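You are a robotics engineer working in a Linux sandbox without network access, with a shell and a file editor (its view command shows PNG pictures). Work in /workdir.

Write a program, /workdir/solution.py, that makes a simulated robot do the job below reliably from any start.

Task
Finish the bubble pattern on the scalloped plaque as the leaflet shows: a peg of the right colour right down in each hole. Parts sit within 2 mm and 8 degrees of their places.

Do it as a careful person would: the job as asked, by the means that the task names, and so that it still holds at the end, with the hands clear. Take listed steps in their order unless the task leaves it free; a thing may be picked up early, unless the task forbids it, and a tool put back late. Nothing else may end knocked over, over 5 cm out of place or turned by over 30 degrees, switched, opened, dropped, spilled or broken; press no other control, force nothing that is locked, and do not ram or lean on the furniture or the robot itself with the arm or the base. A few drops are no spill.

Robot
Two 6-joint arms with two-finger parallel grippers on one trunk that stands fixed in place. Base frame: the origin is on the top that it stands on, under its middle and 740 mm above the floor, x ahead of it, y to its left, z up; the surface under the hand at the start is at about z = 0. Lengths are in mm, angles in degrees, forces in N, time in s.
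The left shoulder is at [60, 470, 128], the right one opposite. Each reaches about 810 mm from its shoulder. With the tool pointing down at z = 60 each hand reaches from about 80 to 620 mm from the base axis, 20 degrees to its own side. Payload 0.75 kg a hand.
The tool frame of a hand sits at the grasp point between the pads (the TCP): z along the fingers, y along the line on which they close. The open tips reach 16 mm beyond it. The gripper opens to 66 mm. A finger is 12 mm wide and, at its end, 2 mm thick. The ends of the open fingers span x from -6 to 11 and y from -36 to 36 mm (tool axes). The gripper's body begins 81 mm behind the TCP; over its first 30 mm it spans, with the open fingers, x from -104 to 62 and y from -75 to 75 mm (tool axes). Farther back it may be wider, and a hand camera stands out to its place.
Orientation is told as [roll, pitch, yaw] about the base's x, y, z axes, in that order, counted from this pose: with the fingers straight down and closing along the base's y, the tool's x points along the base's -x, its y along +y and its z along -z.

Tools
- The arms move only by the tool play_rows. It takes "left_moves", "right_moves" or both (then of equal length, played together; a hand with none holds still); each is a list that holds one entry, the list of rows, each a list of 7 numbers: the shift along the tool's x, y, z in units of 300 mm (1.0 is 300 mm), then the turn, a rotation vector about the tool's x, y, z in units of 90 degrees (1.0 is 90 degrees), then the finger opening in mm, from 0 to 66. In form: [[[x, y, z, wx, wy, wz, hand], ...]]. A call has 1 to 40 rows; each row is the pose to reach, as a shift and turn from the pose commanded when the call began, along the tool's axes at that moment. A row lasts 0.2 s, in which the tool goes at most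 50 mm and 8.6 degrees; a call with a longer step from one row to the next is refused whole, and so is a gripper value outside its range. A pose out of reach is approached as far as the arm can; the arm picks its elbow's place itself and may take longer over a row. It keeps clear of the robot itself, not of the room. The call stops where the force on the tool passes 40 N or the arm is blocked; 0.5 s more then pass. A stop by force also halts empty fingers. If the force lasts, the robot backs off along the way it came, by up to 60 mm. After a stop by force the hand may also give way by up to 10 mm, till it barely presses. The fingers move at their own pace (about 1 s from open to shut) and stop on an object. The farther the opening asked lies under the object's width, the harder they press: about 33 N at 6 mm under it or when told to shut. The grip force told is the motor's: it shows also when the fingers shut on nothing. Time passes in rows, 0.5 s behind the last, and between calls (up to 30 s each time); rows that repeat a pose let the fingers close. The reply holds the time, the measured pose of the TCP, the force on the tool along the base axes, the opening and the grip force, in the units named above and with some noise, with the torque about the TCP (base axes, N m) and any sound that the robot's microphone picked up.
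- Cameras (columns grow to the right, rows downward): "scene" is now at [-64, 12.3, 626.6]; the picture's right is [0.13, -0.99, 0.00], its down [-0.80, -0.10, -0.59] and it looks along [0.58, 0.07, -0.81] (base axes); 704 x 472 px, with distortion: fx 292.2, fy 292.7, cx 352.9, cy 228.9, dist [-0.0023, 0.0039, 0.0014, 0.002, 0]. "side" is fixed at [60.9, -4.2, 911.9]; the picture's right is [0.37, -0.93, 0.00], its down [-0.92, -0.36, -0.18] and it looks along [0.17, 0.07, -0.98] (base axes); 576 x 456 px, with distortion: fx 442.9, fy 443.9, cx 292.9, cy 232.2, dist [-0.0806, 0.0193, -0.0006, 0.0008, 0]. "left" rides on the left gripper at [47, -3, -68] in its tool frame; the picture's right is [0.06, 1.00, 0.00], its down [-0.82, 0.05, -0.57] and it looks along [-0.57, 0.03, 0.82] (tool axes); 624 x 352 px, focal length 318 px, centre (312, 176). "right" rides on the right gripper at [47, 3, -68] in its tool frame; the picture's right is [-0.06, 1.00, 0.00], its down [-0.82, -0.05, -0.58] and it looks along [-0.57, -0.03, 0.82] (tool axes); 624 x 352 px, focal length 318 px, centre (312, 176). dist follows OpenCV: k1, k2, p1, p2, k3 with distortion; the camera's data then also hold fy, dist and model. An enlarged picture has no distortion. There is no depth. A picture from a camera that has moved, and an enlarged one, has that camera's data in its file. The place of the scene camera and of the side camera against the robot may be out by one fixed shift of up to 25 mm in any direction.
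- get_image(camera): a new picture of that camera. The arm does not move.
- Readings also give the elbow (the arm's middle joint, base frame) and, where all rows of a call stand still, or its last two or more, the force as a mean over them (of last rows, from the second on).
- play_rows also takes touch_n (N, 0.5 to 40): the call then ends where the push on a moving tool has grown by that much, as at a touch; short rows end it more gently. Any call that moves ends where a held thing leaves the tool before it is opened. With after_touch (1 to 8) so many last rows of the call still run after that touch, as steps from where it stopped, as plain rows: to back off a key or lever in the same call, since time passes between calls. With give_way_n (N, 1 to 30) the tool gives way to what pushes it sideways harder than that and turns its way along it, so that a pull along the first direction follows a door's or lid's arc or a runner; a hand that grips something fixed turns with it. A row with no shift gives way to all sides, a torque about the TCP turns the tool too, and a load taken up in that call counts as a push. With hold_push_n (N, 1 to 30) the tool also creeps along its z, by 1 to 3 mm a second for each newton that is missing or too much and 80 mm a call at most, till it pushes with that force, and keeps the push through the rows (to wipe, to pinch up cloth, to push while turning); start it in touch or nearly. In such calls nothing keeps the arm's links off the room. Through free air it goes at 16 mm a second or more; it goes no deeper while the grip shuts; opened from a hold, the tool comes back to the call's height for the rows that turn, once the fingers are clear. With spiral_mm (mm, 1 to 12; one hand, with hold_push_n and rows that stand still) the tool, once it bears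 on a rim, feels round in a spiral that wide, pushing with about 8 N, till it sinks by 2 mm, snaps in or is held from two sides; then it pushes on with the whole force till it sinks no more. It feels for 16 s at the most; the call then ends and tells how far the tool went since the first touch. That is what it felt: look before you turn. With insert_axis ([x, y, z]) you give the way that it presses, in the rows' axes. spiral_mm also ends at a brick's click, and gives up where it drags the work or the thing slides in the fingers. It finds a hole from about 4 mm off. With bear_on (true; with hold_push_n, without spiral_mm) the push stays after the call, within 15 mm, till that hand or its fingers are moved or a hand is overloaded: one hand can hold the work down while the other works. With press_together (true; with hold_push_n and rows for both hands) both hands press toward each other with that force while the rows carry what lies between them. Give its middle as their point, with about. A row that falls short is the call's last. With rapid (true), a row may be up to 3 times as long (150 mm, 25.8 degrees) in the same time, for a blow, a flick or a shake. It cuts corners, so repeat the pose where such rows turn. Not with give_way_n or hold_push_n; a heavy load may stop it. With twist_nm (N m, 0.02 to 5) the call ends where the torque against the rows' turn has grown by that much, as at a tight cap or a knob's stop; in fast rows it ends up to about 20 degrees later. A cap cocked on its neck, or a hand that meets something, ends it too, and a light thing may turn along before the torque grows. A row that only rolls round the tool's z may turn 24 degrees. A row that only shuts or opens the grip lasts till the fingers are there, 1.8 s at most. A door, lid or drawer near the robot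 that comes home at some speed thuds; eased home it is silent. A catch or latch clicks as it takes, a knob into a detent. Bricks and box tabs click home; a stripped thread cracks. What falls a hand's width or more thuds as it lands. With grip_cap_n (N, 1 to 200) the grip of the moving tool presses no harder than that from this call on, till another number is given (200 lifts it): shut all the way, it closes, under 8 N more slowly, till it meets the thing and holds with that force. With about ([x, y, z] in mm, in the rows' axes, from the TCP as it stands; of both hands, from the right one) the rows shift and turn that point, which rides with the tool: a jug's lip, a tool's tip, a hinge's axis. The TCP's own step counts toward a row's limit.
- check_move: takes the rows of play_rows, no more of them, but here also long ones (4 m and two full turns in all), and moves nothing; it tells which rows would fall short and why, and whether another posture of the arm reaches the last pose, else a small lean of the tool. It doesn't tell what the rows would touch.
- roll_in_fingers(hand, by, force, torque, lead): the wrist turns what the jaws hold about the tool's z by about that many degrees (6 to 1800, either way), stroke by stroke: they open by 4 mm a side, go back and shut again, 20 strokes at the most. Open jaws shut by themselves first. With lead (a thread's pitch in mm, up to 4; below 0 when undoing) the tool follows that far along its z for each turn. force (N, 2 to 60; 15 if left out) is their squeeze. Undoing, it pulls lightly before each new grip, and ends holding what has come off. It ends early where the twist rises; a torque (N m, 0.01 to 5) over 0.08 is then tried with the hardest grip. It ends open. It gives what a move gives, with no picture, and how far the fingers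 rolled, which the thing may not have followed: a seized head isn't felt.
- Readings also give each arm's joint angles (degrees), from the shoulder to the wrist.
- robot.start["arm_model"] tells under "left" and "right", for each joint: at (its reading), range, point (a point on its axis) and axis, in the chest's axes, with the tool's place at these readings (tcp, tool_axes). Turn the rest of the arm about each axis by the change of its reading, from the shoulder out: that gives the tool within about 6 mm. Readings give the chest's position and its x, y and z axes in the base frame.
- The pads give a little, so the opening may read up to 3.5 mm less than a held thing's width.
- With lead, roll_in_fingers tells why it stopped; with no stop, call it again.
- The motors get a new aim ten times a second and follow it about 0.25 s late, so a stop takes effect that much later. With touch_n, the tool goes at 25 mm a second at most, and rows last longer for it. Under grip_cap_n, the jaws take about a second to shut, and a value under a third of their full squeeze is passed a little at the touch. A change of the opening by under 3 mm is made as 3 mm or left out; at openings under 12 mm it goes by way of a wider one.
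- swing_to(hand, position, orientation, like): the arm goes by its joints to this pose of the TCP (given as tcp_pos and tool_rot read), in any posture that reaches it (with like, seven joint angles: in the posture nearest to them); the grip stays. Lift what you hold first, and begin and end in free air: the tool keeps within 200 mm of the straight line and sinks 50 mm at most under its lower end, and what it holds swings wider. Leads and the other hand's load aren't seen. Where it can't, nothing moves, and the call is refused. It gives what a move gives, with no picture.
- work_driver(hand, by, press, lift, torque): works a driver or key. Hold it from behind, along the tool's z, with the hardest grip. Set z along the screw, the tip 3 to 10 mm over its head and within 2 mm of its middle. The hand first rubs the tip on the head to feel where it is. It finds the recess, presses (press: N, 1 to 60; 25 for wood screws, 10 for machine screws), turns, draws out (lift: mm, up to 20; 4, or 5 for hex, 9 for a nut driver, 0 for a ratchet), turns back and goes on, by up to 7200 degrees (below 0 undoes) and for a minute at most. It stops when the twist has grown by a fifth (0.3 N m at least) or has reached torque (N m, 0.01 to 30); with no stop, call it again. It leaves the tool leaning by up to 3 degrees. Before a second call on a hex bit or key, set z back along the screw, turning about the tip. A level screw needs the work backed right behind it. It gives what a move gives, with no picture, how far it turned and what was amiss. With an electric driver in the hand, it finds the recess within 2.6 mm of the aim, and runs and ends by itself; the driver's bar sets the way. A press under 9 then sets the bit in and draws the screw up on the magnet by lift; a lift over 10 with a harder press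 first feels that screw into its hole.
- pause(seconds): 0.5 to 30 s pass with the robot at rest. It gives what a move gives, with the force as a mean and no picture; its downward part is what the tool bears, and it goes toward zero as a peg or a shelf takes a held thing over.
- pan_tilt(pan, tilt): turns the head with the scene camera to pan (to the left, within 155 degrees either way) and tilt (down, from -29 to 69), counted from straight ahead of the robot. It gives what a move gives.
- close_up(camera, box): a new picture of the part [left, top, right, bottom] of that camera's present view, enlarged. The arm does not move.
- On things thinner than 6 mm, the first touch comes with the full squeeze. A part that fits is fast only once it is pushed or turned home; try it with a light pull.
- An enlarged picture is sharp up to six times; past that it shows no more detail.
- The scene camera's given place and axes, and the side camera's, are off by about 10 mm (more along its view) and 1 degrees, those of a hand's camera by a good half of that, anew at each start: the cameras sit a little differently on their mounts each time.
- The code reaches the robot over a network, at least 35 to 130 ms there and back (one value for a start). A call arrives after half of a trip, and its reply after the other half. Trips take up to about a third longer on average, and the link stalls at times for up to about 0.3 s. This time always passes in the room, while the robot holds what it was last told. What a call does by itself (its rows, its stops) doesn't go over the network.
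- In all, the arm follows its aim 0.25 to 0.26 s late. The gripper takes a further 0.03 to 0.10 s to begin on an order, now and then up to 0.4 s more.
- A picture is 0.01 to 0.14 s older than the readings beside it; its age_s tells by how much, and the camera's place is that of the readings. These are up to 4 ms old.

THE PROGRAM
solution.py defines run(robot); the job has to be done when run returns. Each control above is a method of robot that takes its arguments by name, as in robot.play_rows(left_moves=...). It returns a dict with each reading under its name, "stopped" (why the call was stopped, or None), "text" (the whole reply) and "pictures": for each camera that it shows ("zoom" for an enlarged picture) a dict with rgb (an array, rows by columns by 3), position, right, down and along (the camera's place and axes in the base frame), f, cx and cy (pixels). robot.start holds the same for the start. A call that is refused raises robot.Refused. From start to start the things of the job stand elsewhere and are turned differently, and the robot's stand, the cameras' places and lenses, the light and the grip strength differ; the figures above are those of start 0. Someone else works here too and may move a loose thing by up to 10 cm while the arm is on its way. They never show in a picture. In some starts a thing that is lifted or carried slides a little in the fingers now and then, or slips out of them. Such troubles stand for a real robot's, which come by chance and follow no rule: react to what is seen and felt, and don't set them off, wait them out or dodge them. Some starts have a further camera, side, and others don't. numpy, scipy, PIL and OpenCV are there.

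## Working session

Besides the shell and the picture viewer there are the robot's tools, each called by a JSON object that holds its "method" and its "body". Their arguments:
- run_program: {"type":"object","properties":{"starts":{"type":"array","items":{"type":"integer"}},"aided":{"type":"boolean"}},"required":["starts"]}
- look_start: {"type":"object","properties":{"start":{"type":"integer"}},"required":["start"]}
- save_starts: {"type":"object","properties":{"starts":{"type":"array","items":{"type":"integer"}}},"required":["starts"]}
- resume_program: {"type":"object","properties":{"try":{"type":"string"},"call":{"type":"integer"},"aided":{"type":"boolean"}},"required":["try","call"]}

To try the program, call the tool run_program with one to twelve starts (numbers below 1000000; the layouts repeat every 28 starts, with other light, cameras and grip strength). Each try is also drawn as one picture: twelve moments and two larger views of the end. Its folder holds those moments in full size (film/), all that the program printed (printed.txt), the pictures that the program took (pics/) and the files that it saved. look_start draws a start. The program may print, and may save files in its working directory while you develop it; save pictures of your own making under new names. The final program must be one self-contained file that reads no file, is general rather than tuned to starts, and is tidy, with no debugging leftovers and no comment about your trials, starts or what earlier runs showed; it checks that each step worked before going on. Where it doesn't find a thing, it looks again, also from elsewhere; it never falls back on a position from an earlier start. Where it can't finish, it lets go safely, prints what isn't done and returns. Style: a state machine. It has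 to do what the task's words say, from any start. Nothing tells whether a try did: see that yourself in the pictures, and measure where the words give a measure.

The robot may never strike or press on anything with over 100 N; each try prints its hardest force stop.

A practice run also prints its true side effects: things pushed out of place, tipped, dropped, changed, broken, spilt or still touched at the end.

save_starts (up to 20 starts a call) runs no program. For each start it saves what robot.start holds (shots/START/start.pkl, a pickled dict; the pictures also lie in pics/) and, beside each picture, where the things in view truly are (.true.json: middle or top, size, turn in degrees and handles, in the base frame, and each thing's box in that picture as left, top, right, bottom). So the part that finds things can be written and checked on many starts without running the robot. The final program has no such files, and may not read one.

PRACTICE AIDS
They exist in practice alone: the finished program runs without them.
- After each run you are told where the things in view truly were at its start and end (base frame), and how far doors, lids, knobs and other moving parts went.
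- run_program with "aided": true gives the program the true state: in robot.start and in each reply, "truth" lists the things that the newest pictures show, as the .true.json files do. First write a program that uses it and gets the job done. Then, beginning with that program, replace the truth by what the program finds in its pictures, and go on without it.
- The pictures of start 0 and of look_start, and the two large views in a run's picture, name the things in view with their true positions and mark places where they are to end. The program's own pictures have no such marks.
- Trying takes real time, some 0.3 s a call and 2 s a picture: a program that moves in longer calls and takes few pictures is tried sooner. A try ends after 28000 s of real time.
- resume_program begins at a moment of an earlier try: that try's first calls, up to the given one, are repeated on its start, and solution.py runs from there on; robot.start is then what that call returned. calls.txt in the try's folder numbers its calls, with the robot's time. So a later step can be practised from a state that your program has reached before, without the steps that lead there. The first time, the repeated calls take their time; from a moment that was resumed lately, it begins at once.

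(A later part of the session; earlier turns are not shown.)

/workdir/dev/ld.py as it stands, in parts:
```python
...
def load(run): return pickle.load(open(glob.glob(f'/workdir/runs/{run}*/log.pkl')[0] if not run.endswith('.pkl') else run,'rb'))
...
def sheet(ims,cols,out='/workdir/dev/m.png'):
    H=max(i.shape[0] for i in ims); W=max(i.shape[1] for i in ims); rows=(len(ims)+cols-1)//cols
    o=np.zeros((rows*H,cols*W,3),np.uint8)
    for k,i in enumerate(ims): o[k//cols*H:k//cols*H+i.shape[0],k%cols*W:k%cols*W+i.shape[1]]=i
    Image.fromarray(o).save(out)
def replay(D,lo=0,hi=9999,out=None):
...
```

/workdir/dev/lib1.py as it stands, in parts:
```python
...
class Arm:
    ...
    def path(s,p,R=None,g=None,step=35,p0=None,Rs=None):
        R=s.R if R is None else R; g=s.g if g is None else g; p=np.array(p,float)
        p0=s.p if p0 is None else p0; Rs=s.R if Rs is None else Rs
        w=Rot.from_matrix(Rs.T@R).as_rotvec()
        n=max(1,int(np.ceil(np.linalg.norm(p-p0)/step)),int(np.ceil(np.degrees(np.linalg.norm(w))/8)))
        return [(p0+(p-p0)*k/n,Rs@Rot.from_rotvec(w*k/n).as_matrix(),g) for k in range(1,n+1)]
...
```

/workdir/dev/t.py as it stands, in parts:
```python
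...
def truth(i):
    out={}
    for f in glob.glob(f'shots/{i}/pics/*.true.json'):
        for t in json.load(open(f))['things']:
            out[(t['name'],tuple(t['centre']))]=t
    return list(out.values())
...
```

```bash
cd /workdir; cat dev/mk.sh dev/hook.py dev/exp_common.py dev/e4.py dev/ld.py dev/b9.py dev/t.py
```

```text
#!/bin/bash
# usage: mk.sh experiment.py
cd /workdir; cat src/[a-f]_*.py dev/hook.py dev/exp_common.py "$1" > solution.py; python3 -c "import ast;ast.parse(open('solution.py').read())"


# ---------------------------------------------------------------- development hooks
import pickle as _pickle, traceback as _tb, time as _time
np.set_printoptions(precision=2, suppress=True, linewidth=200)
LOG = []
NOTES = []


class Spy:
    def __init__(self, robot):
        self._r = robot
        self.start, self.Refused = robot.start, robot.Refused
        self.last = robot.start

    def __getattr__(self, name):
        f = getattr(self._r, name)

        def call(**kw):
            r = f(**kw)
            d = {k: v for k, v in r.items() if k != "pictures"}
            d["pictures"] = {k: dict(v) for k, v in r.get("pictures", {}).items()}
            d["call"], d["args"] = name, kw
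            LOG.append(d)
            if "t" in r:
                self.last = r
            return r
        return call


def note(tag, **kw):
    NOTES.append(dict(tag=tag, at=len(LOG), **kw))


def dump(robot):
    _pickle.dump({"start": robot.start, "log": LOG, "notes": NOTES}, open("log.pkl", "wb"))


def pp(p):
    return None if p is None else (p.rot.copy(), p.pos.copy())

def park_pose(arm):
    s = np.sign(arm.kin.shoulder[1])
    return Pose(tool_axes(0), (320, 440 * s, 240))


def scene_zoom(robot, box):
    return View(robot.close_up(camera="scene", box=box)["pictures"]["zoom"])


def setup(robot):
    arms = [Arm(robot, s) for s in ("left", "right")]
    for a in arms:
        a.swing(park_pose(a))
    robot.pan_tilt(pan=0, tilt=62)
    seen = Sighting(scene_zoom(robot, [212, 120, 492, 308]), 31)
    cam = seen.search()
    p = seen.view.pose @ cam.inverse()
    plaque = flat_fit(MARKS[seen.marks], seen.points[seen.spots])
    print("plaque from scene", plaque.pos, bearing(plaque.rot[:, 0]), len(seen.marks))
    shots = []
    for a in arms:
        rad = bearing(plaque.pos - a.kin.shoulder)
        first = True
        for dh, lean, back, z in [(0, 0, 70, 130), (-50, 0, 60, 110), (-45, -18, 10, 120), (0, -22, 10, 130), (0, 18, 110, 100), (45, 12, 90, 100), (50, -10, 30, 100), (0, 0, 40, 80)]:
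            h = rad + dh
            goal = Pose(tool_axes(h, lean), plaque.pos * [1, 1, 0] - rot_z(h)[:, 0] * back + UP * z)
            if a.solve(goal) is None:
                print("skip", a.side, dh, lean); continue
            a.follow([goal])
            seen = Sighting(a.look())
            cam = seen.search()
            if cam is not None:
                shots.append((a, seen))
            else:
                print("no plaque", a.side, dh, lean)
        a.follow([a.tool.shifted(UP * 50), park_pose(a)])
    plaque, rms = calibrate(shots, plaque)
    print("plaque", plaque.pos, bearing(plaque.rot[:, 0]), "rms", rms)
    for a in arms:
        print(a.side, a.zero_error, a.mount_error, a.bias, a.friction)
    note("calib", plaque=pp(plaque), err={a.side: (a.zero_error, a.mount_error) for a in arms})
    return arms, plaque


def run(robot):
    robot = Spy(robot)
    try:
        experiment(robot)
    except Exception:
        print(_tb.format_exc())
    dump(robot)


def zoom_at(arm, view, point, span=60):
    u = view.project(point); h = span / 2 * view.focal[0] / view.depth(point); h = max(h, 30); w = h * 624 / 352
    x = float(np.clip(u[0], w, 624 - w)); y = float(np.clip(u[1], h, 352 - h))
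    return arm.look([x - w, y - h, x + w, y + h])


GRIP = np.array([3.0, 0, 14.0])


def grip_pose(point, heading, lean=0):
    rot = tool_axes(heading, lean)
    return Pose(rot, point - rot @ GRIP)


def measure(a, colour, c, h):
    f = c * [1, 1, 0]; ahead = rot_z(h)[:, 0]
    a.follow([a.tool.shifted(UP * max(0, 80 - a.tool.pos[2])), Pose(tool_axes(h), f - ahead * 70 + UP * 80)])
    v = a.look()
    H = [x for x in find_heads(v, list(HEADS), level_grid(c[:2] - 30, c[:2] + 30, c[2] + 3)) if x[1] == colour]
    c = H[0][2]
    v1 = zoom_at(a, v, c); P1 = Patch(v1, c)
    peg = fit_peg(Peg.at(colour, c), [P1], (0.01, 5, 5, 0.01), (3, 2, 1))
    a.follow([grip_pose(peg.middle + UP * 24, h)])
    v2 = zoom_at(a, a.look(), peg.middle); P2 = Patch(v2, peg.middle)
    peg = fit_peg(peg, [P1, P2], (0.01, 5, 5, 5))
    print(colour, "middle", peg.middle, "agree", agreement(peg, P1).mean().round(2), agreement(peg, P2).mean().round(2))
    note("measure", peg=pp(peg.pose), colour=colour)
    return peg, P2


def show(a, tag, goal):
    r = a.robot.last; s = a.side
    e = (a.tool @ GRIP - goal @ GRIP) @ rot_z(bearing(a.tool.pos - a.kin.shoulder))
    print(f"  {tag} t{r['t']} miss(r,t,z) {e} tilt {angle_between(a.tool.rot[:,2], goal.rot[:,2]):.1f} F {r[s + '_wrist_force']} w {a.width} gf {r[s + '_grasp_force']}", r["stopped"] or "", [l for l in r["text"].split("\n") if "sound" in l or "hear" in l] or "")

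def experiment(robot):
    (L, R), plaque = setup(robot)
    T = robot.get_image(camera="scene")["truth"]
    used = set()
    for a, o, colour, hole in [(L, R, "blue", 2), (R, L, "blue", 0), (R, L, "red", 3), (L, R, "pink", 12)]:
        t = [t for t in T if t['name'].startswith(colour) and (t['centre'][1] > 0) == (a is L)][0]
        c = np.array(t['centre'], float); h = bearing(c - a.kin.shoulder)
        a.grip(66)
        peg, P2 = measure(a, colour, c, h)
        level = 10 + MIDDLE if peg.middle[2] < 19 else BOARD + MIDDLE
        peg = fit_peg(Peg.at(colour, P2.on_level(P2.project(peg.middle), level)), [P2], (0.01, 3, 3, 0.01), (1.2, 0.8))
        g = grip_pose(peg.point(4), h)
        a.opening = 2 * peg.radius + 12
        a.follow([g.shifted(UP * 14)]); show(a, "above", g.shifted(UP * 14))
        a.follow([g.shifted(UP * 6)]); show(a, "above", g.shifted(UP * 6))
        a.follow([g.shifted(UP * 2)]); show(a, "above", g.shifted(UP * 2))
        a.follow([g]); show(a, "at", g)
        a.settle(g, 0.6, 3); show(a, "settled", g)
        before = a.tool.inverse() @ peg.pose
        a.grip(2 * peg.radius - 8, 5); show(a, "shut", g)
        held = a.tool.inverse() @ peg.pose
        print("  held", before.pos, held.pos)
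        for dz in (3, 8, 14, 45):
            a.follow([g.shifted(UP * dz)], pace=10); show(a, f"lift{dz}", g.shifted(UP * dz))
        guess = Peg(colour, a.tool @ held)
        v = zoom_at(a, a.look(), guess.middle); note("inhand", pose=pp(v.pose), peg=pp(guess.pose), colour=colour, tool=pp(a.tool))
        seen = fit_peg(guess, [Patch(v, guess.middle)], (0.01, 3, 3, 3))
        print("  in hand", a.tool.inverse() @ seen.middle, agreement(seen, Patch(v, guess.middle)).mean())
        # side look by the other hand
        s = np.sign(a.kin.shoulder[1])
        a.follow([Pose(tool_axes(-90 * s + 60 * s), (230, 60 * s, 110))])
        o.follow([Pose(tool_axes(90 * s, 52), (230, -30 * s, 125))])
        guess = Peg(colour, a.tool @ held)
        v = zoom_at(o, o.look(), guess.middle, 45); note("side", pose=pp(v.pose), peg=pp(guess.pose), colour=colour, tool=pp(a.tool))
        o.follow([o.tool.shifted([0, -60 * s, 30]), park_pose(o)])
        # insert
        target = plaque @ HOLES[hole][1]; h = bearing(target - a.kin.shoulder)
        def at(dz, target):
            rot = tool_axes(h); return Pose(rot, target + UP * (dz + MIDDLE) - rot @ held.pos)
        a.follow([at(45, target)])
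        s_ = Sighting(a.look()); pl = s_.refine(plaque); note("hover", pose=pp(s_.view.pose))
        print("  plaque shift", pl @ HOLES[hole][1] - target, len(s_.marks))
        target = pl @ HOLES[hole][1]
        for dz in (25, 16, 12, 12, 10, 8, 6, 4, 2, 0, -1, -2):
            a.follow([at(dz, target)], free=dz > 10); show(a, f"in{dz}", at(dz, target))
        a.grip(2 * peg.radius + 8, 4); show(a, "open", at(0, target))
        a.follow([at(30, target)], pace=10)
        guess = Peg.at(colour, target + UP * MIDDLE)
        v = zoom_at(a, a.look(), guess.middle); note("placed", pose=pp(v.pose), peg=pp(guess.pose), colour=colour)
        seen = fit_peg(guess, [Patch(v, guess.middle)], (0.01, 3, 3, 3)); print("  placed", seen.middle - guess.middle)
        a.follow([at(70, target), park_pose(a)])
    print([(t['name'][:4], t['centre'], t['tilt'], t['foot_top_z']) for t in robot.get_image(camera="scene")["truth"] if np.linalg.norm(np.array(t['centre']) - plaque.pos) < 100])
import sys; sys.path.insert(0,'/workdir')
import pickle, numpy as np, cv2, glob, types
from PIL import Image
S=types.ModuleType('S'); exec(compile(''.join(open(f).read() for f in sorted(glob.glob('/workdir/src/[a-z]_*.py'))),'all.py','exec'),S.__dict__)
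np.set_printoptions(precision=2,suppress=True,linewidth=200)
def load(run): return pickle.load(open(glob.glob(f'/workdir/runs/{run}*/log.pkl')[0] if not run.endswith('.pkl') else run,'rb'))
def view(D,n):
    d=D['log'][n['at']-1]; v=S.View(list(d['pictures'].values())[0])
    if n.get('pose'): v.pose=S.Pose(*n['pose'])
    return v
def sheet(ims,cols,out='/workdir/dev/m.png'):
    H=max(i.shape[0] for i in ims); W=max(i.shape[1] for i in ims); rows=(len(ims)+cols-1)//cols
    o=np.zeros((rows*H,cols*W,3),np.uint8)
    for k,i in enumerate(ims): o[k//cols*H:k//cols*H+i.shape[0],k%cols*W:k%cols*W+i.shape[1]]=i
    Image.fromarray(o).save(out)
def replay(D,lo=0,hi=9999,out=None):
    class Rb: start=D['start']
    A={s:S.Arm(Rb,s) for s in('left','right')}
    for i,d in enumerate(D['log']):
        a=None
        if d['call']=='swing_to':
            a=A[d['args']['hand']]; a.aim=S.Pose(S.Rotation.from_euler('xyz',d['args']['orientation'],degrees=True).as_matrix()@S.TOOL_DOWN,d['args']['position']); n=0; c0=None
        elif d['call']=='play_rows':
            s='left' if 'left_moves' in d['args'] else 'right'; a=A[s]; r=np.array(d['args'][s+'_moves'][0]); n=len(r); r=r[-1]; c0=a.kin.inverse(a.aim)
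            a.aim=a.aim@S.Pose(S.rot_vec(r[3:6]*90),r[:3]*300)
        if a:
            q0=a.joints; a.read(d); qc=a.kin.inverse(a.aim)
            if qc is None: continue
            if out is not None: out.append(dict(i=i,side=a.side,n=n,q=a.joints,q0=q0,qc=qc,c0=c0,t=d['t'],kin=a.kin))
            elif lo<=i<hi: print(i,a.side[0],n,'q',a.joints.round(0),'dcmd',None if c0 is None else qc-c0,'moved',a.joints-q0,'lag',a.joints-qc)
def draw(peg,patch,g=0.7,size=None,col=(0,255,255)):
    im=(255*(np.clip(patch.rgb,0,255)/255.)**g).astype(np.uint8).copy()
    if peg is not None:
        pts,n,_=S.Outline(peg,patch).samples(9)
        for p in pts: cv2.circle(im,(int(p[0]*16),int(p[1]*16)),14,col,-1,cv2.LINE_AA,4)
    im=im[40:-40,40:-40]
    return im if size is None else cv2.resize(im,(size,size),interpolation=cv2.INTER_AREA)
def colour(t): return t['name'].split()[0]
import sys,time; sys.path.insert(0,'/workdir/dev')
from ld import *
def corners(views,guess):
    g=np.max([v.rgb[...,1] for v in views],0).astype(np.float32); out=[]
    for (u,v),way in zip(guess,(1,-1)):
        big=cv2.resize(cv2.getRectSubPix(g,(81,81),(float(u),float(v))),None,fx=4,fy=4,interpolation=cv2.INTER_LINEAR)
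        lo,hi=np.percentile(big,[5,70]); m=big<lo+0.4*(hi-lo)
        lab,n=S.ndimage.label(m); k=np.bincount(lab[m]).argmax(); r,c=np.nonzero(lab==k)
        i=np.argmax(way*c-r); out.append(np.array([u,v])+(np.array([c[i],r[i]])-161.5)/4)
    return np.array(out)
R=[]
for run in ['006_start4','006_start16','010_start20','011_start29','011_start31','011_start41','011_start49','011_start55','013_start5']:
    D=load(run)
    class Rb: start=D['start']
    arms={s:S.Arm(Rb,s) for s in('left','right')}; shots=[]; V={'left':[],'right':[]}
    end=[n for n in D.get('notes',[]) if n['tag']=='calib']; end=end[0]['at'] if end else 9999
    for d in D['log'][:end]:
        for h in arms:
            if 't' in d: arms[h].read(d)
            P=d.get('pics') or d.get('pictures') or {}
            if h in P:
                v=S.View(P[h]); v.joints=arms[h].joints; V[h].append(v)
                if v.joints[2]<22: continue
                s=S.Sighting(v); c=s.search()
                if c is not None: shots.append((arms[h],s))
    pl=S.flat_fit(S.MARKS[shots[0][1].marks],shots[0][1].points[shots[0][1].spots]); p,r=S.calibrate(shots,pl)
    for h,a in arms.items():
        v=V[h][0]; cam=a.kin.forward(v.joints+a.zero_error).inverse()@a.camera_pose(v,a.zero_error,a.mount_error)
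        guess=v.project(np.array([[8.3,-33,16],[8.3,33,16]]),cam); u=corners(V[h],guess); rays=v.rays(u,cam)
        # shift of camera that puts the corners at y=+-33, same x,z
        t=66/(rays[1,1]/rays[1,2]-rays[0,1]/rays[0,2]); X=cam.pos+rays/rays[:,2:]*t
        print(run,h,len(V[h]),round(r,2),'f',round(v.focal[0]),'mid',X.mean(0),'dx',(X[1]-X[0])[0].round(2),'cam',cam.pos-X.mean(0),'q6',a.zero_error[5].round(1)); R.append(X.mean(0))
print(np.mean(R,0),np.std(R,0),np.median(R,0))
import json,glob
def truth(i):
    out={}
    for f in glob.glob(f'shots/{i}/pics/*.true.json'):
        for t in json.load(open(f))['things']:
            out[(t['name'],tuple(t['centre']))]=t
    return list(out.values())
if __name__=='__main__':
  names=set()
  for i in range(28):
    T=truth(i)
    s=f'{i} n={sum("peg" in t["name"] for t in T)} '
    for t in T:
        names.add((t['name'],tuple(t['size'])))
        if 'peg' not in t['name']: s+=f"{t['name'][:8]}{[int(v) for v in t['centre'][:2]]}y{t['yaw']:.0f} "
        elif t['tilt']>0 or t['foot_top_z'][0]!=8: s+=f"| {t['name'][:4]}{[int(v) for v in t['centre']]}y{t['yaw']:.0f} t{t['tilt']} "
    print(s)
  print(names)
```

View /workdir/start0/pics/000_scene.png

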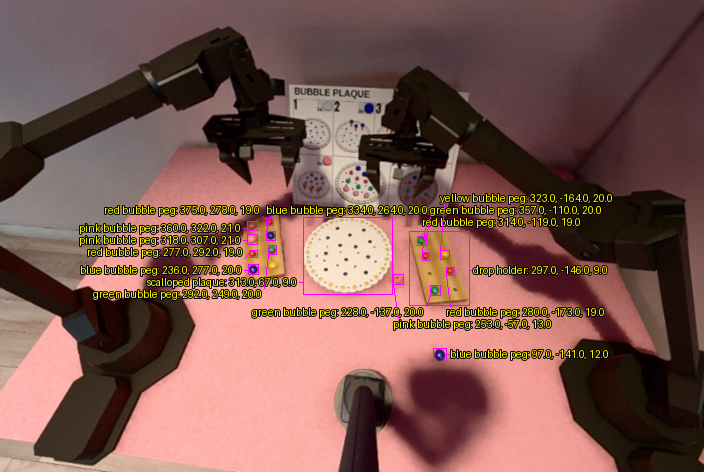

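```bash
cd /workdir; python3 dev/t.py; python3 - <<'E'
import json
for t in json.load(open('shots/0/pics/000_scene.true.json'))['things']: print({k:v for k,v in t.items() if k not in('box',)})
E
```

```text
0 n=14 scallope[313, 67]y-82 | blue[97, -141, 12]y-123 t0 | pink[253, -57, 13]y-62 t151 drop hol[297, -146]y-78 
1 n=14 scallope[291, -27]y-92 | blue[230, -364, 12]y122 t0 | pink[145, -55, 13]y-8 t0 drop hol[319, 201]y-84 
2 n=14 scallope[209, 85]y-83 | blue[52, -191, 12]y-69 t0 | red [204, -60, 11]y-114 t0 plaque l[447, 3]y-89 
3 n=14 scallope[206, -28]y-104 | blue[123, -280, 12]y26 t0 | pink[225, -161, 13]y-64 t151 plaque l[471, -97]y-87 
4 n=14 scallope[222, 14]y-87 | blue[81, -279, 12]y158 t0 | red [200, -127, 11]y-33 t0 plaque l[500, -11]y-93 
5 n=14 scallope[218, 19]y-82 | blue[205, -295, 12]y-174 t0 plaque l[471, 0]y-92 
6 n=14 scallope[186, -91]y-103 | blue[-40, -176, 12]y175 t0 drop hol[224, -334]y-53 
7 n=14 scallope[268, 60]y-77 | blue[225, -285, 12]y10 t0 plaque l[509, 60]y-90 
8 n=14 scallope[260, 32]y-83 | blue[151, -316, 12]y-93 t0 | red [312, -120, 11]y42 t0 drop hol[240, -195]y-90 
9 n=14 scallope[215, -13]y-93 | blue[19, -162, 12]y171 t0 plaque l[495, -10]y-84 
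10 n=13 scallope[300, 81]y-85 | blue[106, -178, 12]y-179 t0 | pink[342, -76, 13]y10 t0 drop hol[291, 306]y-88 drop hol[316, -151]y-91 
11 n=14 scallope[245, -23]y-90 | blue[187, -342, 12]y74 t0 | blue[223, 145, 20]y-16 t3 plaque l[498, -33]y-88 
12 n=14 scallope[217, -51]y-88 | blue[-6, -337, 12]y133 t0 | gree[77, -15, 12]y-143 t0 plaque l[456, -15]y-91 
13 n=14 scallope[365, 72]y-85 | blue[198, -230, 12]y83 t0 | red [330, -73, 11]y-179 t0 | gree[231, 204, 9]y169 t90 drop hol[277, 299]y-99 
14 n=15 scallope[266, -86]y-89 | blue[176, -401, 12]y-65 t0 | gree[258, 53, 12]y83 t0 | pink[265, -222, 13]y1 t0 
15 n=13 scallope[224, 12]y-103 | blue[139, -335, 12]y-88 t0 plaque l[489, -21]y-96 drop hol[200, 247]y-110 
16 n=14 scallope[258, -39]y-91 | blue[139, -207, 12]y162 t0 | gree[316, 111, 12]y105 t0 drop hol[389, -262]y-76 
17 n=14 scallope[301, 59]y-89 | blue[231, -242, 12]y-37 t0 | pink[159, -4, 13]y-85 t0 drop hol[290, -145]y-90 
18 n=14 scallope[197, -59]y-83 | blue[59, -257, 12]y-128 t0 plaque l[455, -35]y-87 
19 n=14 scallope[253, -35]y157 plaque l[560, 32]y-88 
20 n=14 scallope[270, -42]y-87 | blue[156, -389, 12]y-117 t0 | red [411, -72, 11]y-37 t0 | gree[214, 119, 12]y106 t0 | pink[173, -187, 13]y-106 t0 drop hol[295, -270]y-88 
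21 n=13 scallope[234, 64]y-83 | blue[86, -273, 12]y-103 t151 plaque l[488, -38]y-90 drop hol[325, 274]y-103 
22 n=14 scallope[335, -34]y-79 | blue[286, -386, 12]y139 t0 drop hol[363, -252]y-85 
23 n=14 scallope[234, 70]y-85 | blue[76, -125, 12]y-130 t0 | pink[227, -78, 13]y-136 t0 drop hol[240, -145]y-90 
24 n=15 scallope[305, -25]y-103 | blue[152, -274, 12]y-96 t0 | red [374, -181, 11]y137 t0 | pink[331, -185, 13]y158 t0 
25 n=14 scallope[247, -67]y-89 | blue[131, -311, 12]y-174 t0 | red [236, -216, 11]y-10 t0 drop hol[254, 145]y-103 
26 n=14 scallope[264, -27]y-76 | blue[228, -373, 12]y-43 t0 drop hol[337, 205]y-72 
27 n=14 scallope[225, -40]y-92 | blue[98, -210, 12]y-18 t0 | gree[352, -239, 11]y96 t110 | pink[292, -185, 13]y-82 t0 plaque l[471, 54]y-85 
{('drop holder', (92.0, 180.0, 18.0)), ('yellow bubble peg', (19.0, 19.0, 24.0)), ('blue bubble peg', (21.0, 21.0, 24.0)), ('plaque leaflet', (420.0, 193.0, 265.0)), ('green bubble peg', (19.0, 19.0, 24.0)), ('scalloped plaque', (214.0, 214.0, 18.0)), ('red bubble peg', (16.0, 16.0, 23.0)), ('pink bubble peg', (24.0, 24.0, 25.0))}
{'name': 'scalloped plaque', 'centre': [313.0, 67.0, 9.0], 'size': [214.0, 214.0, 18.0], 'yaw': -82.0, 'tilt': 0, 'foot_top_z': [0.0, 18.0]}
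{'name': 'blue bubble peg', 'centre': [236.0, 277.0, 20.0], 'size': [21.0, 21.0, 24.0], 'yaw': -70.0, 'tilt': 0, 'foot_top_z': [8.0, 32.0]}
{'name': 'blue bubble peg', 'centre': [97.0, -141.0, 12.0], 'size': [21.0, 21.0, 24.0], 'yaw': -123.0, 'tilt': 0, 'foot_top_z': [0.0, 24.0]}
{'name': 'blue bubble peg', 'centre': [334.0, 264.0, 20.0], 'size': [21.0, 21.0, 24.0], 'yaw': -70.0, 'tilt': 0, 'foot_top_z': [8.0, 32.0]}
{'name': 'red bubble peg', 'centre': [277.0, 292.0, 19.0], 'size': [16.0, 16.0, 23.0], 'yaw': -70.0, 'tilt': 0, 'foot_top_z': [8.0, 31.0]}
{'name': 'red bubble peg', 'centre': [314.0, -119.0, 19.0], 'size': [16.0, 16.0, 23.0], 'yaw': -78.0, 'tilt': 0, 'foot_top_z': [8.0, 31.0]}
{'name': 'red bubble peg', 'centre': [375.0, 278.0, 19.0], 'size': [16.0, 16.0, 23.0], 'yaw': -70.0, 'tilt': 0, 'foot_top_z': [8.0, 31.0]}
{'name': 'red bubble peg', 'centre': [280.0, -173.0, 19.0], 'size': [16.0, 16.0, 23.0], 'yaw': -78.0, 'tilt': 0, 'foot_top_z': [8.0, 31.0]}
{'name': 'green bubble peg', 'centre': [292.0, 249.0, 20.0], 'size': [19.0, 19.0, 24.0], 'yaw': -70.0, 'tilt': 0, 'foot_top_z': [8.0, 32.0]}
{'name': 'green bubble peg', 'centre': [228.0, -137.0, 20.0], 'size': [19.0, 19.0, 24.0], 'yaw': -78.0, 'tilt': 0, 'foot_top_z': [8.0, 32.0]}
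{'name': 'green bubble peg', 'centre': [357.0, -110.0, 20.0], 'size': [19.0, 19.0, 24.0], 'yaw': -78.0, 'tilt': 0, 'foot_top_z': [8.0, 32.0]}
{'name': 'pink bubble peg', 'centre': [360.0, 322.0, 21.0], 'size': [24.0, 24.0, 25.0], 'yaw': -70.0, 'tilt': 0, 'foot_top_z': [8.0, 33.0]}
{'name': 'pink bubble peg', 'centre': [253.0, -57.0, 13.0], 'size': [24.0, 24.0, 25.0], 'yaw': -62.0, 'tilt': 151, 'foot_top_z': [-7.0, 32.0]}
{'name': 'pink bubble peg', 'centre': [318.0, 307.0, 21.0], 'size': [24.0, 24.0, 25.0], 'yaw': -70.0, 'tilt': 0, 'foot_top_z': [8.0, 33.0]}
{'name': 'yellow bubble peg', 'centre': [323.0, -164.0, 20.0], 'size': [19.0, 19.0, 24.0], 'yaw': -78.0, 'tilt': 0, 'foot_top_z': [8.0, 32.0]}
{'name': 'drop holder', 'centre': [297.0, -146.0, 9.0], 'size': [92.0, 180.0, 18.0], 'yaw': -78.0, 'tilt': 0, 'foot_top_z': [0.0, 18.0]}
```

```bash
cd /workdir; cat dev/e5.py; cat runs/015_start19/printed.txt | head -60; python3 - <<'E'
import sys; sys.path.insert(0,'dev')
from ld import *
D=load('013_start5')
replay(D,48,85)
E
```

```text
def experiment(robot):
    arms = [Arm(robot, s) for s in ("left", "right")]
    for a in arms: a.swing(park_pose(a))
    a = arms[0]; rng = np.random.default_rng(0); res = {}
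    play = a.play; tw = [0]
    def play2(commands, **kw):
        n = len(commands)
        return play([c.nudged([0, 0, tw[0] * ((n - 1 - i) % 2), 0, 0, 0]) if i >= n - 4 else c for i, c in enumerate(commands)], **kw)
    a.play = play2
    for k in range(8):
        r = rng.uniform(330, 560); h = rng.uniform(-75, -55)
        p = a.kin.shoulder * [1, 1, 0] + rot_z(h)[:, 0] * r + UP * 70; side = rot_z(h)[:, 1]
        for name, lean, t, w in [("vert2", 0, 0, 2), ("vert6", 0, 0, 6), ("pitch+t2", 0.25, 0.2, 2), ("pitch+t6", 0.25, 0.2, 6)]:
            at = lambda dz: grip_pose(p + UP * dz + side * t * dz, h, lean * dz)
            tw[0] = 0
            a.follow([at(30).shifted(side * rng.uniform(-40, 40) + rot_z(h)[:, 0] * rng.uniform(-60, 0)), at(25)])
            m = []; tw[0] = w
            for dz in (10, 4, 0, -3):
                a.follow([at(dz)]); m.append((a.tool @ GRIP - at(dz) @ GRIP) @ rot_z(h))
            res.setdefault(name, []).append(m)
    for k, m in res.items():
        m = np.array(m); print(k, "rms", np.sqrt((m ** 2).mean(0)).round(2).tolist())
vert2 rms [[0.56, 0.55, 0.92], [0.63, 1.32, 1.0], [0.48, 1.15, 0.87], [0.46, 0.75, 0.64]]
vert6 rms [[0.91, 1.02, 0.96], [0.47, 0.76, 1.07], [0.38, 0.95, 1.27], [0.31, 0.89, 0.93]]
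pitch+t2 rms [[0.57, 0.42, 0.51], [0.65, 0.66, 0.75], [0.55, 0.42, 0.61], [0.51, 1.02, 0.5]]
pitch+t6 rms [[0.54, 0.46, 0.4], [0.27, 0.35, 0.66], [0.69, 0.39, 0.38], [0.64, 0.46, 0.37]]
48 l 5 q [ 56. -15. 146.   4.  49.   1.] dcmd [0. 0. 0. 0. 0. 0.] moved [-0.21 -0.03  0.18  0.38 -0.29 -0.02] lag [ 0.18  0.09  0.13  0.08 -0.09 -0.09]
49 l 1 q [ 56. -16. 146.   4.  50.   1.] dcmd [ 0.48 -1.89 -1.22 -0.31  0.99 -0.02] moved [ 0.2  -1.   -0.5  -0.47  1.3   0.22] lag [-0.1   0.98  0.85 -0.08  0.22  0.15]
50 l 1 q [ 56. -17. 145.   4.  51.   1.] dcmd [-0.   -0.34 -0.36  0.44  1.02  0.22] moved [ 0.03 -0.57 -0.57  0.41  1.11  0.08] lag [-0.06  0.74  0.64 -0.12  0.31  0.01]
51 l 1 q [ 56. -18. 145.   4.  53.   1.] dcmd [-0.53 -0.75 -0.44 -0.31  1.45  0.08] moved [-0.09 -0.9  -0.16 -0.31  1.06  0.19] lag [ 0.37  0.59  0.92 -0.12 -0.08  0.12]
52 l 4 q [ 56. -22. 142.   4.  60.   1.] dcmd [ 0.5  -4.14 -3.74  0.26  8.02 -0.6 ] moved [-0.05 -4.13 -3.55  0.27  7.83 -0.28] lag [-0.18  0.6   1.11 -0.1  -0.26  0.44]
55 l 9 q [65. 18. 87.  4. 74. 38.] dcmd [  9.43  40.74 -54.59   0.04  14.    38.38] moved [  9.37  40.17 -54.25   0.21  13.89  37.51] lag [-0.23  0.03  1.45  0.07 -0.37 -0.43]
56 r 17 q [ 58.   5. 120.  76.  25. -93.] dcmd [  51.65   22.07   13.78   76.37  -66.64 -100.32] moved [  51.06   22.33   13.68   75.89  -67.08 -100.1 ] lag [-0.01  0.29  1.04 -0.54 -0.44  0.72]
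59 r 20 q [  6. -18. 107.   2.  92.   7.] dcmd [-52.79 -22.54 -13.54 -74.75  66.92 100.72] moved [-52.26 -22.92 -13.09 -73.95  66.81  99.99] lag [ 0.53 -0.09  1.49  0.26 -0.55 -0.  ]
60 l 6 q [60. 26. 81.  4. 73.  1.] dcmd [ -5.82   7.34  -5.78  -0.3   -1.69 -37.8 ] moved [ -5.25   7.87  -6.5   -0.29  -0.97 -37.1 ] lag [0.33 0.56 0.72 0.08 0.35 0.27]
62 l 1 q [60. 27. 83.  4. 70.  1.] dcmd [-0.    1.    3.33 -0.01 -3.45  0.01] moved [-0.06  0.72  2.71  0.   -3.53 -0.3 ] lag [ 0.27  0.28  0.11  0.1   0.27 -0.04]
63 l 1 q [60. 28. 84.  4. 68.  1.] dcmd [ 0.57  0.86  0.54  0.   -1.42  0.81] moved [ 0.02  0.84  0.62  0.02 -1.5   0.3 ] lag [-0.28  0.26  0.19  0.11  0.19 -0.55]
64 l 1 q [60. 28. 84.  4. 68.  1.] dcmd [ 0.    0.34  0.23  0.02 -0.58 -0.01] moved [ 0.01  0.35  0.3   0.   -0.67 -0.01] lag [-0.27  0.28  0.26  0.1   0.09 -0.54]
65 l 1 q [60. 28. 84.  4. 68.  1.] dcmd [-0.    0.   -1.    0.    0.39 -0.01] moved [ 0.01  0.16 -0.2  -0.02  0.37  0.01] lag [-0.26  0.44  1.06  0.08  0.07 -0.52]
66 l 1 q [60. 28. 85.  4. 67.  2.] dcmd [ 0.    0.02  1.16 -0.02 -0.74  0.01] moved [-0.01  0.01  0.37 -0.01 -0.82  0.38] lag [-0.26  0.43  0.26  0.08 -0.01 -0.15]
67 l 1 q [60. 28. 85.  4. 67.  2.] dcmd [ 0.    0.14  0.15 -0.01 -0.27 -0.54] moved [ 0.04  0.18  0.06 -0.19  0.06  0.01] lag [-0.22  0.48  0.17 -0.09  0.32  0.39]
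68 l 1 q [60. 28. 85.  4. 66.  2.] dcmd [ 0.01  0.15  0.15  0.11 -0.34  0.  ] moved [-0.    0.02  0.35  0.06 -0.85 -0.02] lag [-0.23  0.35  0.37 -0.15 -0.2   0.37]
69 l 1 q [60. 29. 85.  4. 66.  2.] dcmd [-0.    0.16 -0.76 -0.   -0.05  0.  ] moved [ 0.    0.09 -0.08  0.02  0.04 -0.07] lag [-0.23  0.28  1.04 -0.13 -0.12  0.3 ]
70 l 1 q [60. 29. 85.  4. 66.  2.] dcmd [ 0.    0.16  1.05 -0.09 -0.56  0.24] moved [ 0.03  0.06  0.21 -0.06 -0.4  -0.09] lag [-0.2   0.18  0.2  -0.09  0.04 -0.04]
71 l 1 q [60. 29. 85.  4. 66.  1.] dcmd [-0.51  0.16  0.14  0.09 -0.22 -0.09] moved [-0.06  0.3   0.06  0.19 -0.23 -0.31] lag [ 0.26  0.32  0.12 -0.    0.03 -0.26]
72 l 1 q [60. 29. 85.  4. 66.  1.] dcmd [-0.02  0.08  0.07  0.03 -0.23 -0.31] moved [-0.    0.03  0.05  0.07 -0.08 -0.01] lag [0.27 0.27 0.1  0.03 0.18 0.04]
73 l 1 q [60. 29. 85.  4. 65.  1.] dcmd [-0.    0.08  0.07  0.07 -0.08 -0.01] moved [-0.04  0.16  0.09  0.01 -0.2  -0.02] lag [ 0.24  0.35  0.12 -0.02  0.06  0.04]
74 l 4 q [60. 29. 85.  4. 66.  1.] dcmd [0. 0. 0. 0. 0. 0.] moved [-0.11  0.11  0.    0.11  0.1  -0.28] lag [ 0.13  0.46  0.13  0.09  0.16 -0.25]
75 l 4 q [60. 27. 83.  4. 70.  1.] dcmd [ 0.53 -3.69 -3.45 -0.23  5.1   0.65] moved [ 0.1  -2.29 -2.37 -0.1   4.82  0.52] lag [-0.3   1.85  1.2   0.21 -0.12 -0.37]
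78 l 16 q [  4. -19. 108.   4.  92.   7.] dcmd [-56.05 -44.77  24.23  -0.    21.47   5.96] moved [-56.13 -46.08  24.69  -0.13  21.19   5.88] lag [-0.38  0.55  1.67  0.09 -0.41 -0.45]
79 r 2 q [  6. -18. 107.   2.  92.   7.] dcmd [0. 0. 0. 0. 0. 0.] moved [-0.14  0.25 -0.61 -0.16  0.27  0.12] lag [ 0.39  0.15  0.88  0.1  -0.28  0.11]
80 r 10 q [ 49. -32. 149.   1.  64.  -0.] dcmd [ 44.23 -14.04  43.14  -0.16 -28.    -6.67] moved [ 43.37 -14.43  42.42  -0.3  -27.53  -7.3 ] lag [-0.47 -0.24  0.15 -0.04  0.19 -0.51]
83 r 3 q [ 50. -12. 139.   2.  53.   0.] dcmd [  0.51  19.85 -10.89   0.38 -11.04   0.18] moved [  0.74  20.08 -10.09   0.22 -10.84   0.7 ] lag [-0.24 -0.01  0.94 -0.21  0.39  0.01]
```

```bash
cd /workdir; python3 - <<'E'
import sys; sys.path.insert(0,'dev')
from t import truth
import numpy as np
for i in range(28):
    T=truth(i); L=[t for t in T if 'leaflet' in t['name']]; P=[t for t in T if 'scall' in t['name']][0]
    print(i,P['centre'][:2],[(t['centre'],t['yaw']) for t in L], max((t['centre'][0],t['centre'][1]) for t in T if 'peg' in t['name']))
E
```

```text
0 [313.0, 67.0] [] (375.0, 278.0)
1 [291.0, -27.0] [] (387.0, 185.0)
2 [209.0, 85.0] [([447.0, 3.0, 133.0], -89.0)] (291.0, -130.0)
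3 [206.0, -28.0] [([471.0, -97.0, 133.0], -87.0)] (306.0, 191.0)
4 [222.0, 14.0] [([500.0, -11.0, 133.0], -93.0)] (306.0, -172.0)
5 [218.0, 19.0] [([471.0, 0.0, 133.0], -92.0)] (320.0, -181.0)
6 [186.0, -91.0] [] (263.0, -276.0)
7 [268.0, 60.0] [([509.0, 60.0, 133.0], -90.0)] (310.0, 293.0)
8 [260.0, 32.0] [] (312.0, -120.0)
9 [215.0, -13.0] [([495.0, -10.0, 133.0], -84.0)] (329.0, -245.0)
10 [300.0, 81.0] [] (383.0, -130.0)
11 [245.0, -23.0] [([498.0, -33.0, 133.0], -88.0)] (297.0, 197.0)
12 [217.0, -51.0] [([456.0, -15.0, 133.0], -91.0)] (273.0, -212.0)
13 [365.0, 72.0] [] (346.0, 312.0)
14 [266.0, -86.0] [] (355.0, -274.0)
15 [224.0, 12.0] [([489.0, -21.0, 133.0], -96.0)] (269.0, 246.0)
16 [258.0, -39.0] [] (447.0, -223.0)
17 [301.0, 59.0] [] (356.0, -122.0)
18 [197.0, -59.0] [([455.0, -35.0, 133.0], -87.0)] (302.0, -253.0)
19 [253.0, -35.0] [([560.0, 32.0, 133.0], -88.0)] (292.0, 224.0)
20 [270.0, -42.0] [] (419.0, 194.0)
21 [234.0, 64.0] [([488.0, -38.0, 133.0], -90.0)] (395.0, 281.0)
22 [335.0, -34.0] [] (427.0, -223.0)
23 [234.0, 70.0] [] (306.0, -122.0)
24 [305.0, -25.0] [] (422.0, 222.0)
25 [247.0, -67.0] [] (356.0, -272.0)
26 [264.0, -27.0] [] (407.0, 203.0)
27 [225.0, -40.0] [([471.0, 54.0, 133.0], -85.0)] (352.0, -239.0)
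```

```bash
cd /workdir; cat dev/e2.py; python3 - <<'E'
import sys; sys.path.insert(0,'dev')
from ld import *
ims=[]
for run in ['011_start29','011_start31','011_start41','011_start49','011_start55','013_start5']:
    D=load(run)
    for d in D['log']:
        if d['call']=='pan_tilt':
            print(run,list(d['pictures']), [ (t['name'],t['centre'],t['yaw']) for t in d.get('truth',[]) if 'leaf' in t['name']])
            if 'scene' in d['pictures']: ims.append(d['pictures']['scene']['rgb'])
if ims: sheet(ims,2)
E
```

```text
def experiment(robot):
    (L, R), plaque = setup(robot)
    T = {}
    for box in [(110, 150, 310, 284), (252, 150, 452, 284), (394, 150, 594, 284), (90, 266, 310, 413), (242, 266, 462, 413), (394, 266, 614, 413)]:
        r = robot.close_up(camera="scene", box=list(box)); note("tile")
        for t in r["truth"]: T[t['name'], tuple(t['centre'])] = t
    r = robot.get_image(camera="scene"); note("scene")
    for t in r["truth"]: T[t['name'], tuple(t['centre'])] = t
    T = list(T.values()); note("truth", T=T)
    rng = np.random.default_rng(int(abs(plaque.pos[0]) * 100))
    pegs = [t for t in T if 'peg' in t['name']]
    loose = [t for t in pegs if t['foot_top_z'][0] != 8 or t['tilt'] > 0]
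    held = [t for t in pegs if t not in loose]; rng.shuffle(held)
    todo = loose + held[:4]
    for a in (L, R):
        for t in todo:
            c = np.array(t['centre'], float)
            if (c[1] > 0) != (a is L): continue
            if np.hypot(*c[:2]) < 130: continue
            h = bearing(c - a.kin.shoulder); f = c * [1, 1, 0]; ahead = rot_z(h)[:, 0]
            dist = np.linalg.norm((c - a.kin.shoulder)[:2])
            if dist < 190: continue
            g1 = Pose(tool_axes(h), f - ahead * 50 + UP * 95); g2 = Pose(tool_axes(h), f + UP * (t['foot_top_z'][1] + 16 + 20))
            if a.solve(g1) is None or a.solve(g2) is None: continue
            try:
                a.follow([a.tool.shifted(UP * max(0, 110 - a.tool.pos[2])), g1]); v = a.look(); note("view1", truth=t, pose=pp(v.pose), tool=pp(a.tool), side=a.side, miss=a.tool @ TIPS - g1 @ TIPS)
                a.follow([g2.shifted(UP * 20), g2]); m = [a.tool @ TIPS - g2 @ TIPS]
                for k in range(3):
                    a.follow([g2]); m.append(a.tool @ TIPS - g2 @ TIPS)
                v = a.look(); note("view2", truth=t, pose=pp(v.pose), tool=pp(a.tool), side=a.side, miss=np.array(m) @ rot_z(h))
                if t in loose and t['tilt'] == 0 and dist > 290:
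                    g3 = Pose(tool_axes(h, 30), f - ahead * 50 + UP * 62)
                    if a.solve(g3) is not None:
                        a.follow([g2.shifted(UP * 30), g3.shifted(UP * 30), g3])
                        u = a.look().project(c)
                        v = a.look([float(u[0] - 62), float(u[1] - 35), float(u[0] + 62), float(u[1] + 35)]); note("view3", truth=t, pose=pp(v.pose))
            except Trouble as e:
                print(e); a.swing(a.tool.shifted(UP * 40))
        a.follow([a.tool.shifted(UP * 60), park_pose(a)])
011_start29 [] []
011_start31 [] []
011_start41 [] []
011_start49 [] []
011_start55 [] []
013_start5 [] []
```

```bash
cd /workdir; python3 - <<'E'
import sys; sys.path.insert(0,'dev')
from ld import *
ims=[]
for run in ['011_start29','011_start31','011_start41','011_start49','011_start55','013_start5']:
    D=load(run)
    for d in D['log']:
        if d['call']=='get_image' and d['args']['camera']=='scene':
            print(run,list(d['pictures']), [ (t['name'],t['centre'],t['yaw']) for t in d.get('truth',[]) if 'leaf' in t['name']], d['pictures']['scene']['f'],d['pictures']['scene']['position'],d['pictures']['scene'].get('dist'))
            ims.append(d['pictures']['scene']['rgb']); break
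if ims: sheet(ims,2)
E
```

```text
011_start29 ['scene'] [] 339.5 [-76.7   0.1 613.9] [-0.  0.  0.  0.  0.]
011_start31 ['scene'] [] 318.6 [-76.8   0.  613.9] [-0.  0.  0.  0.  0.]
011_start41 ['scene'] [] 281.7 [-76.7   0.1 614. ] [-0.  0.  0.  0.  0.]
011_start49 ['scene'] [] 295.8 [-76.8   0.1 613.8] [-0.  0.  0.  0.  0.]
011_start55 ['scene'] [] 356.0 [-76.8   0.1 613.9] [-0.  0.  0.  0.  0.]
013_start5 ['scene'] [] 340.1 [-76.7   0.1 614. ] [-0.  0.  0.  0.  0.]
```

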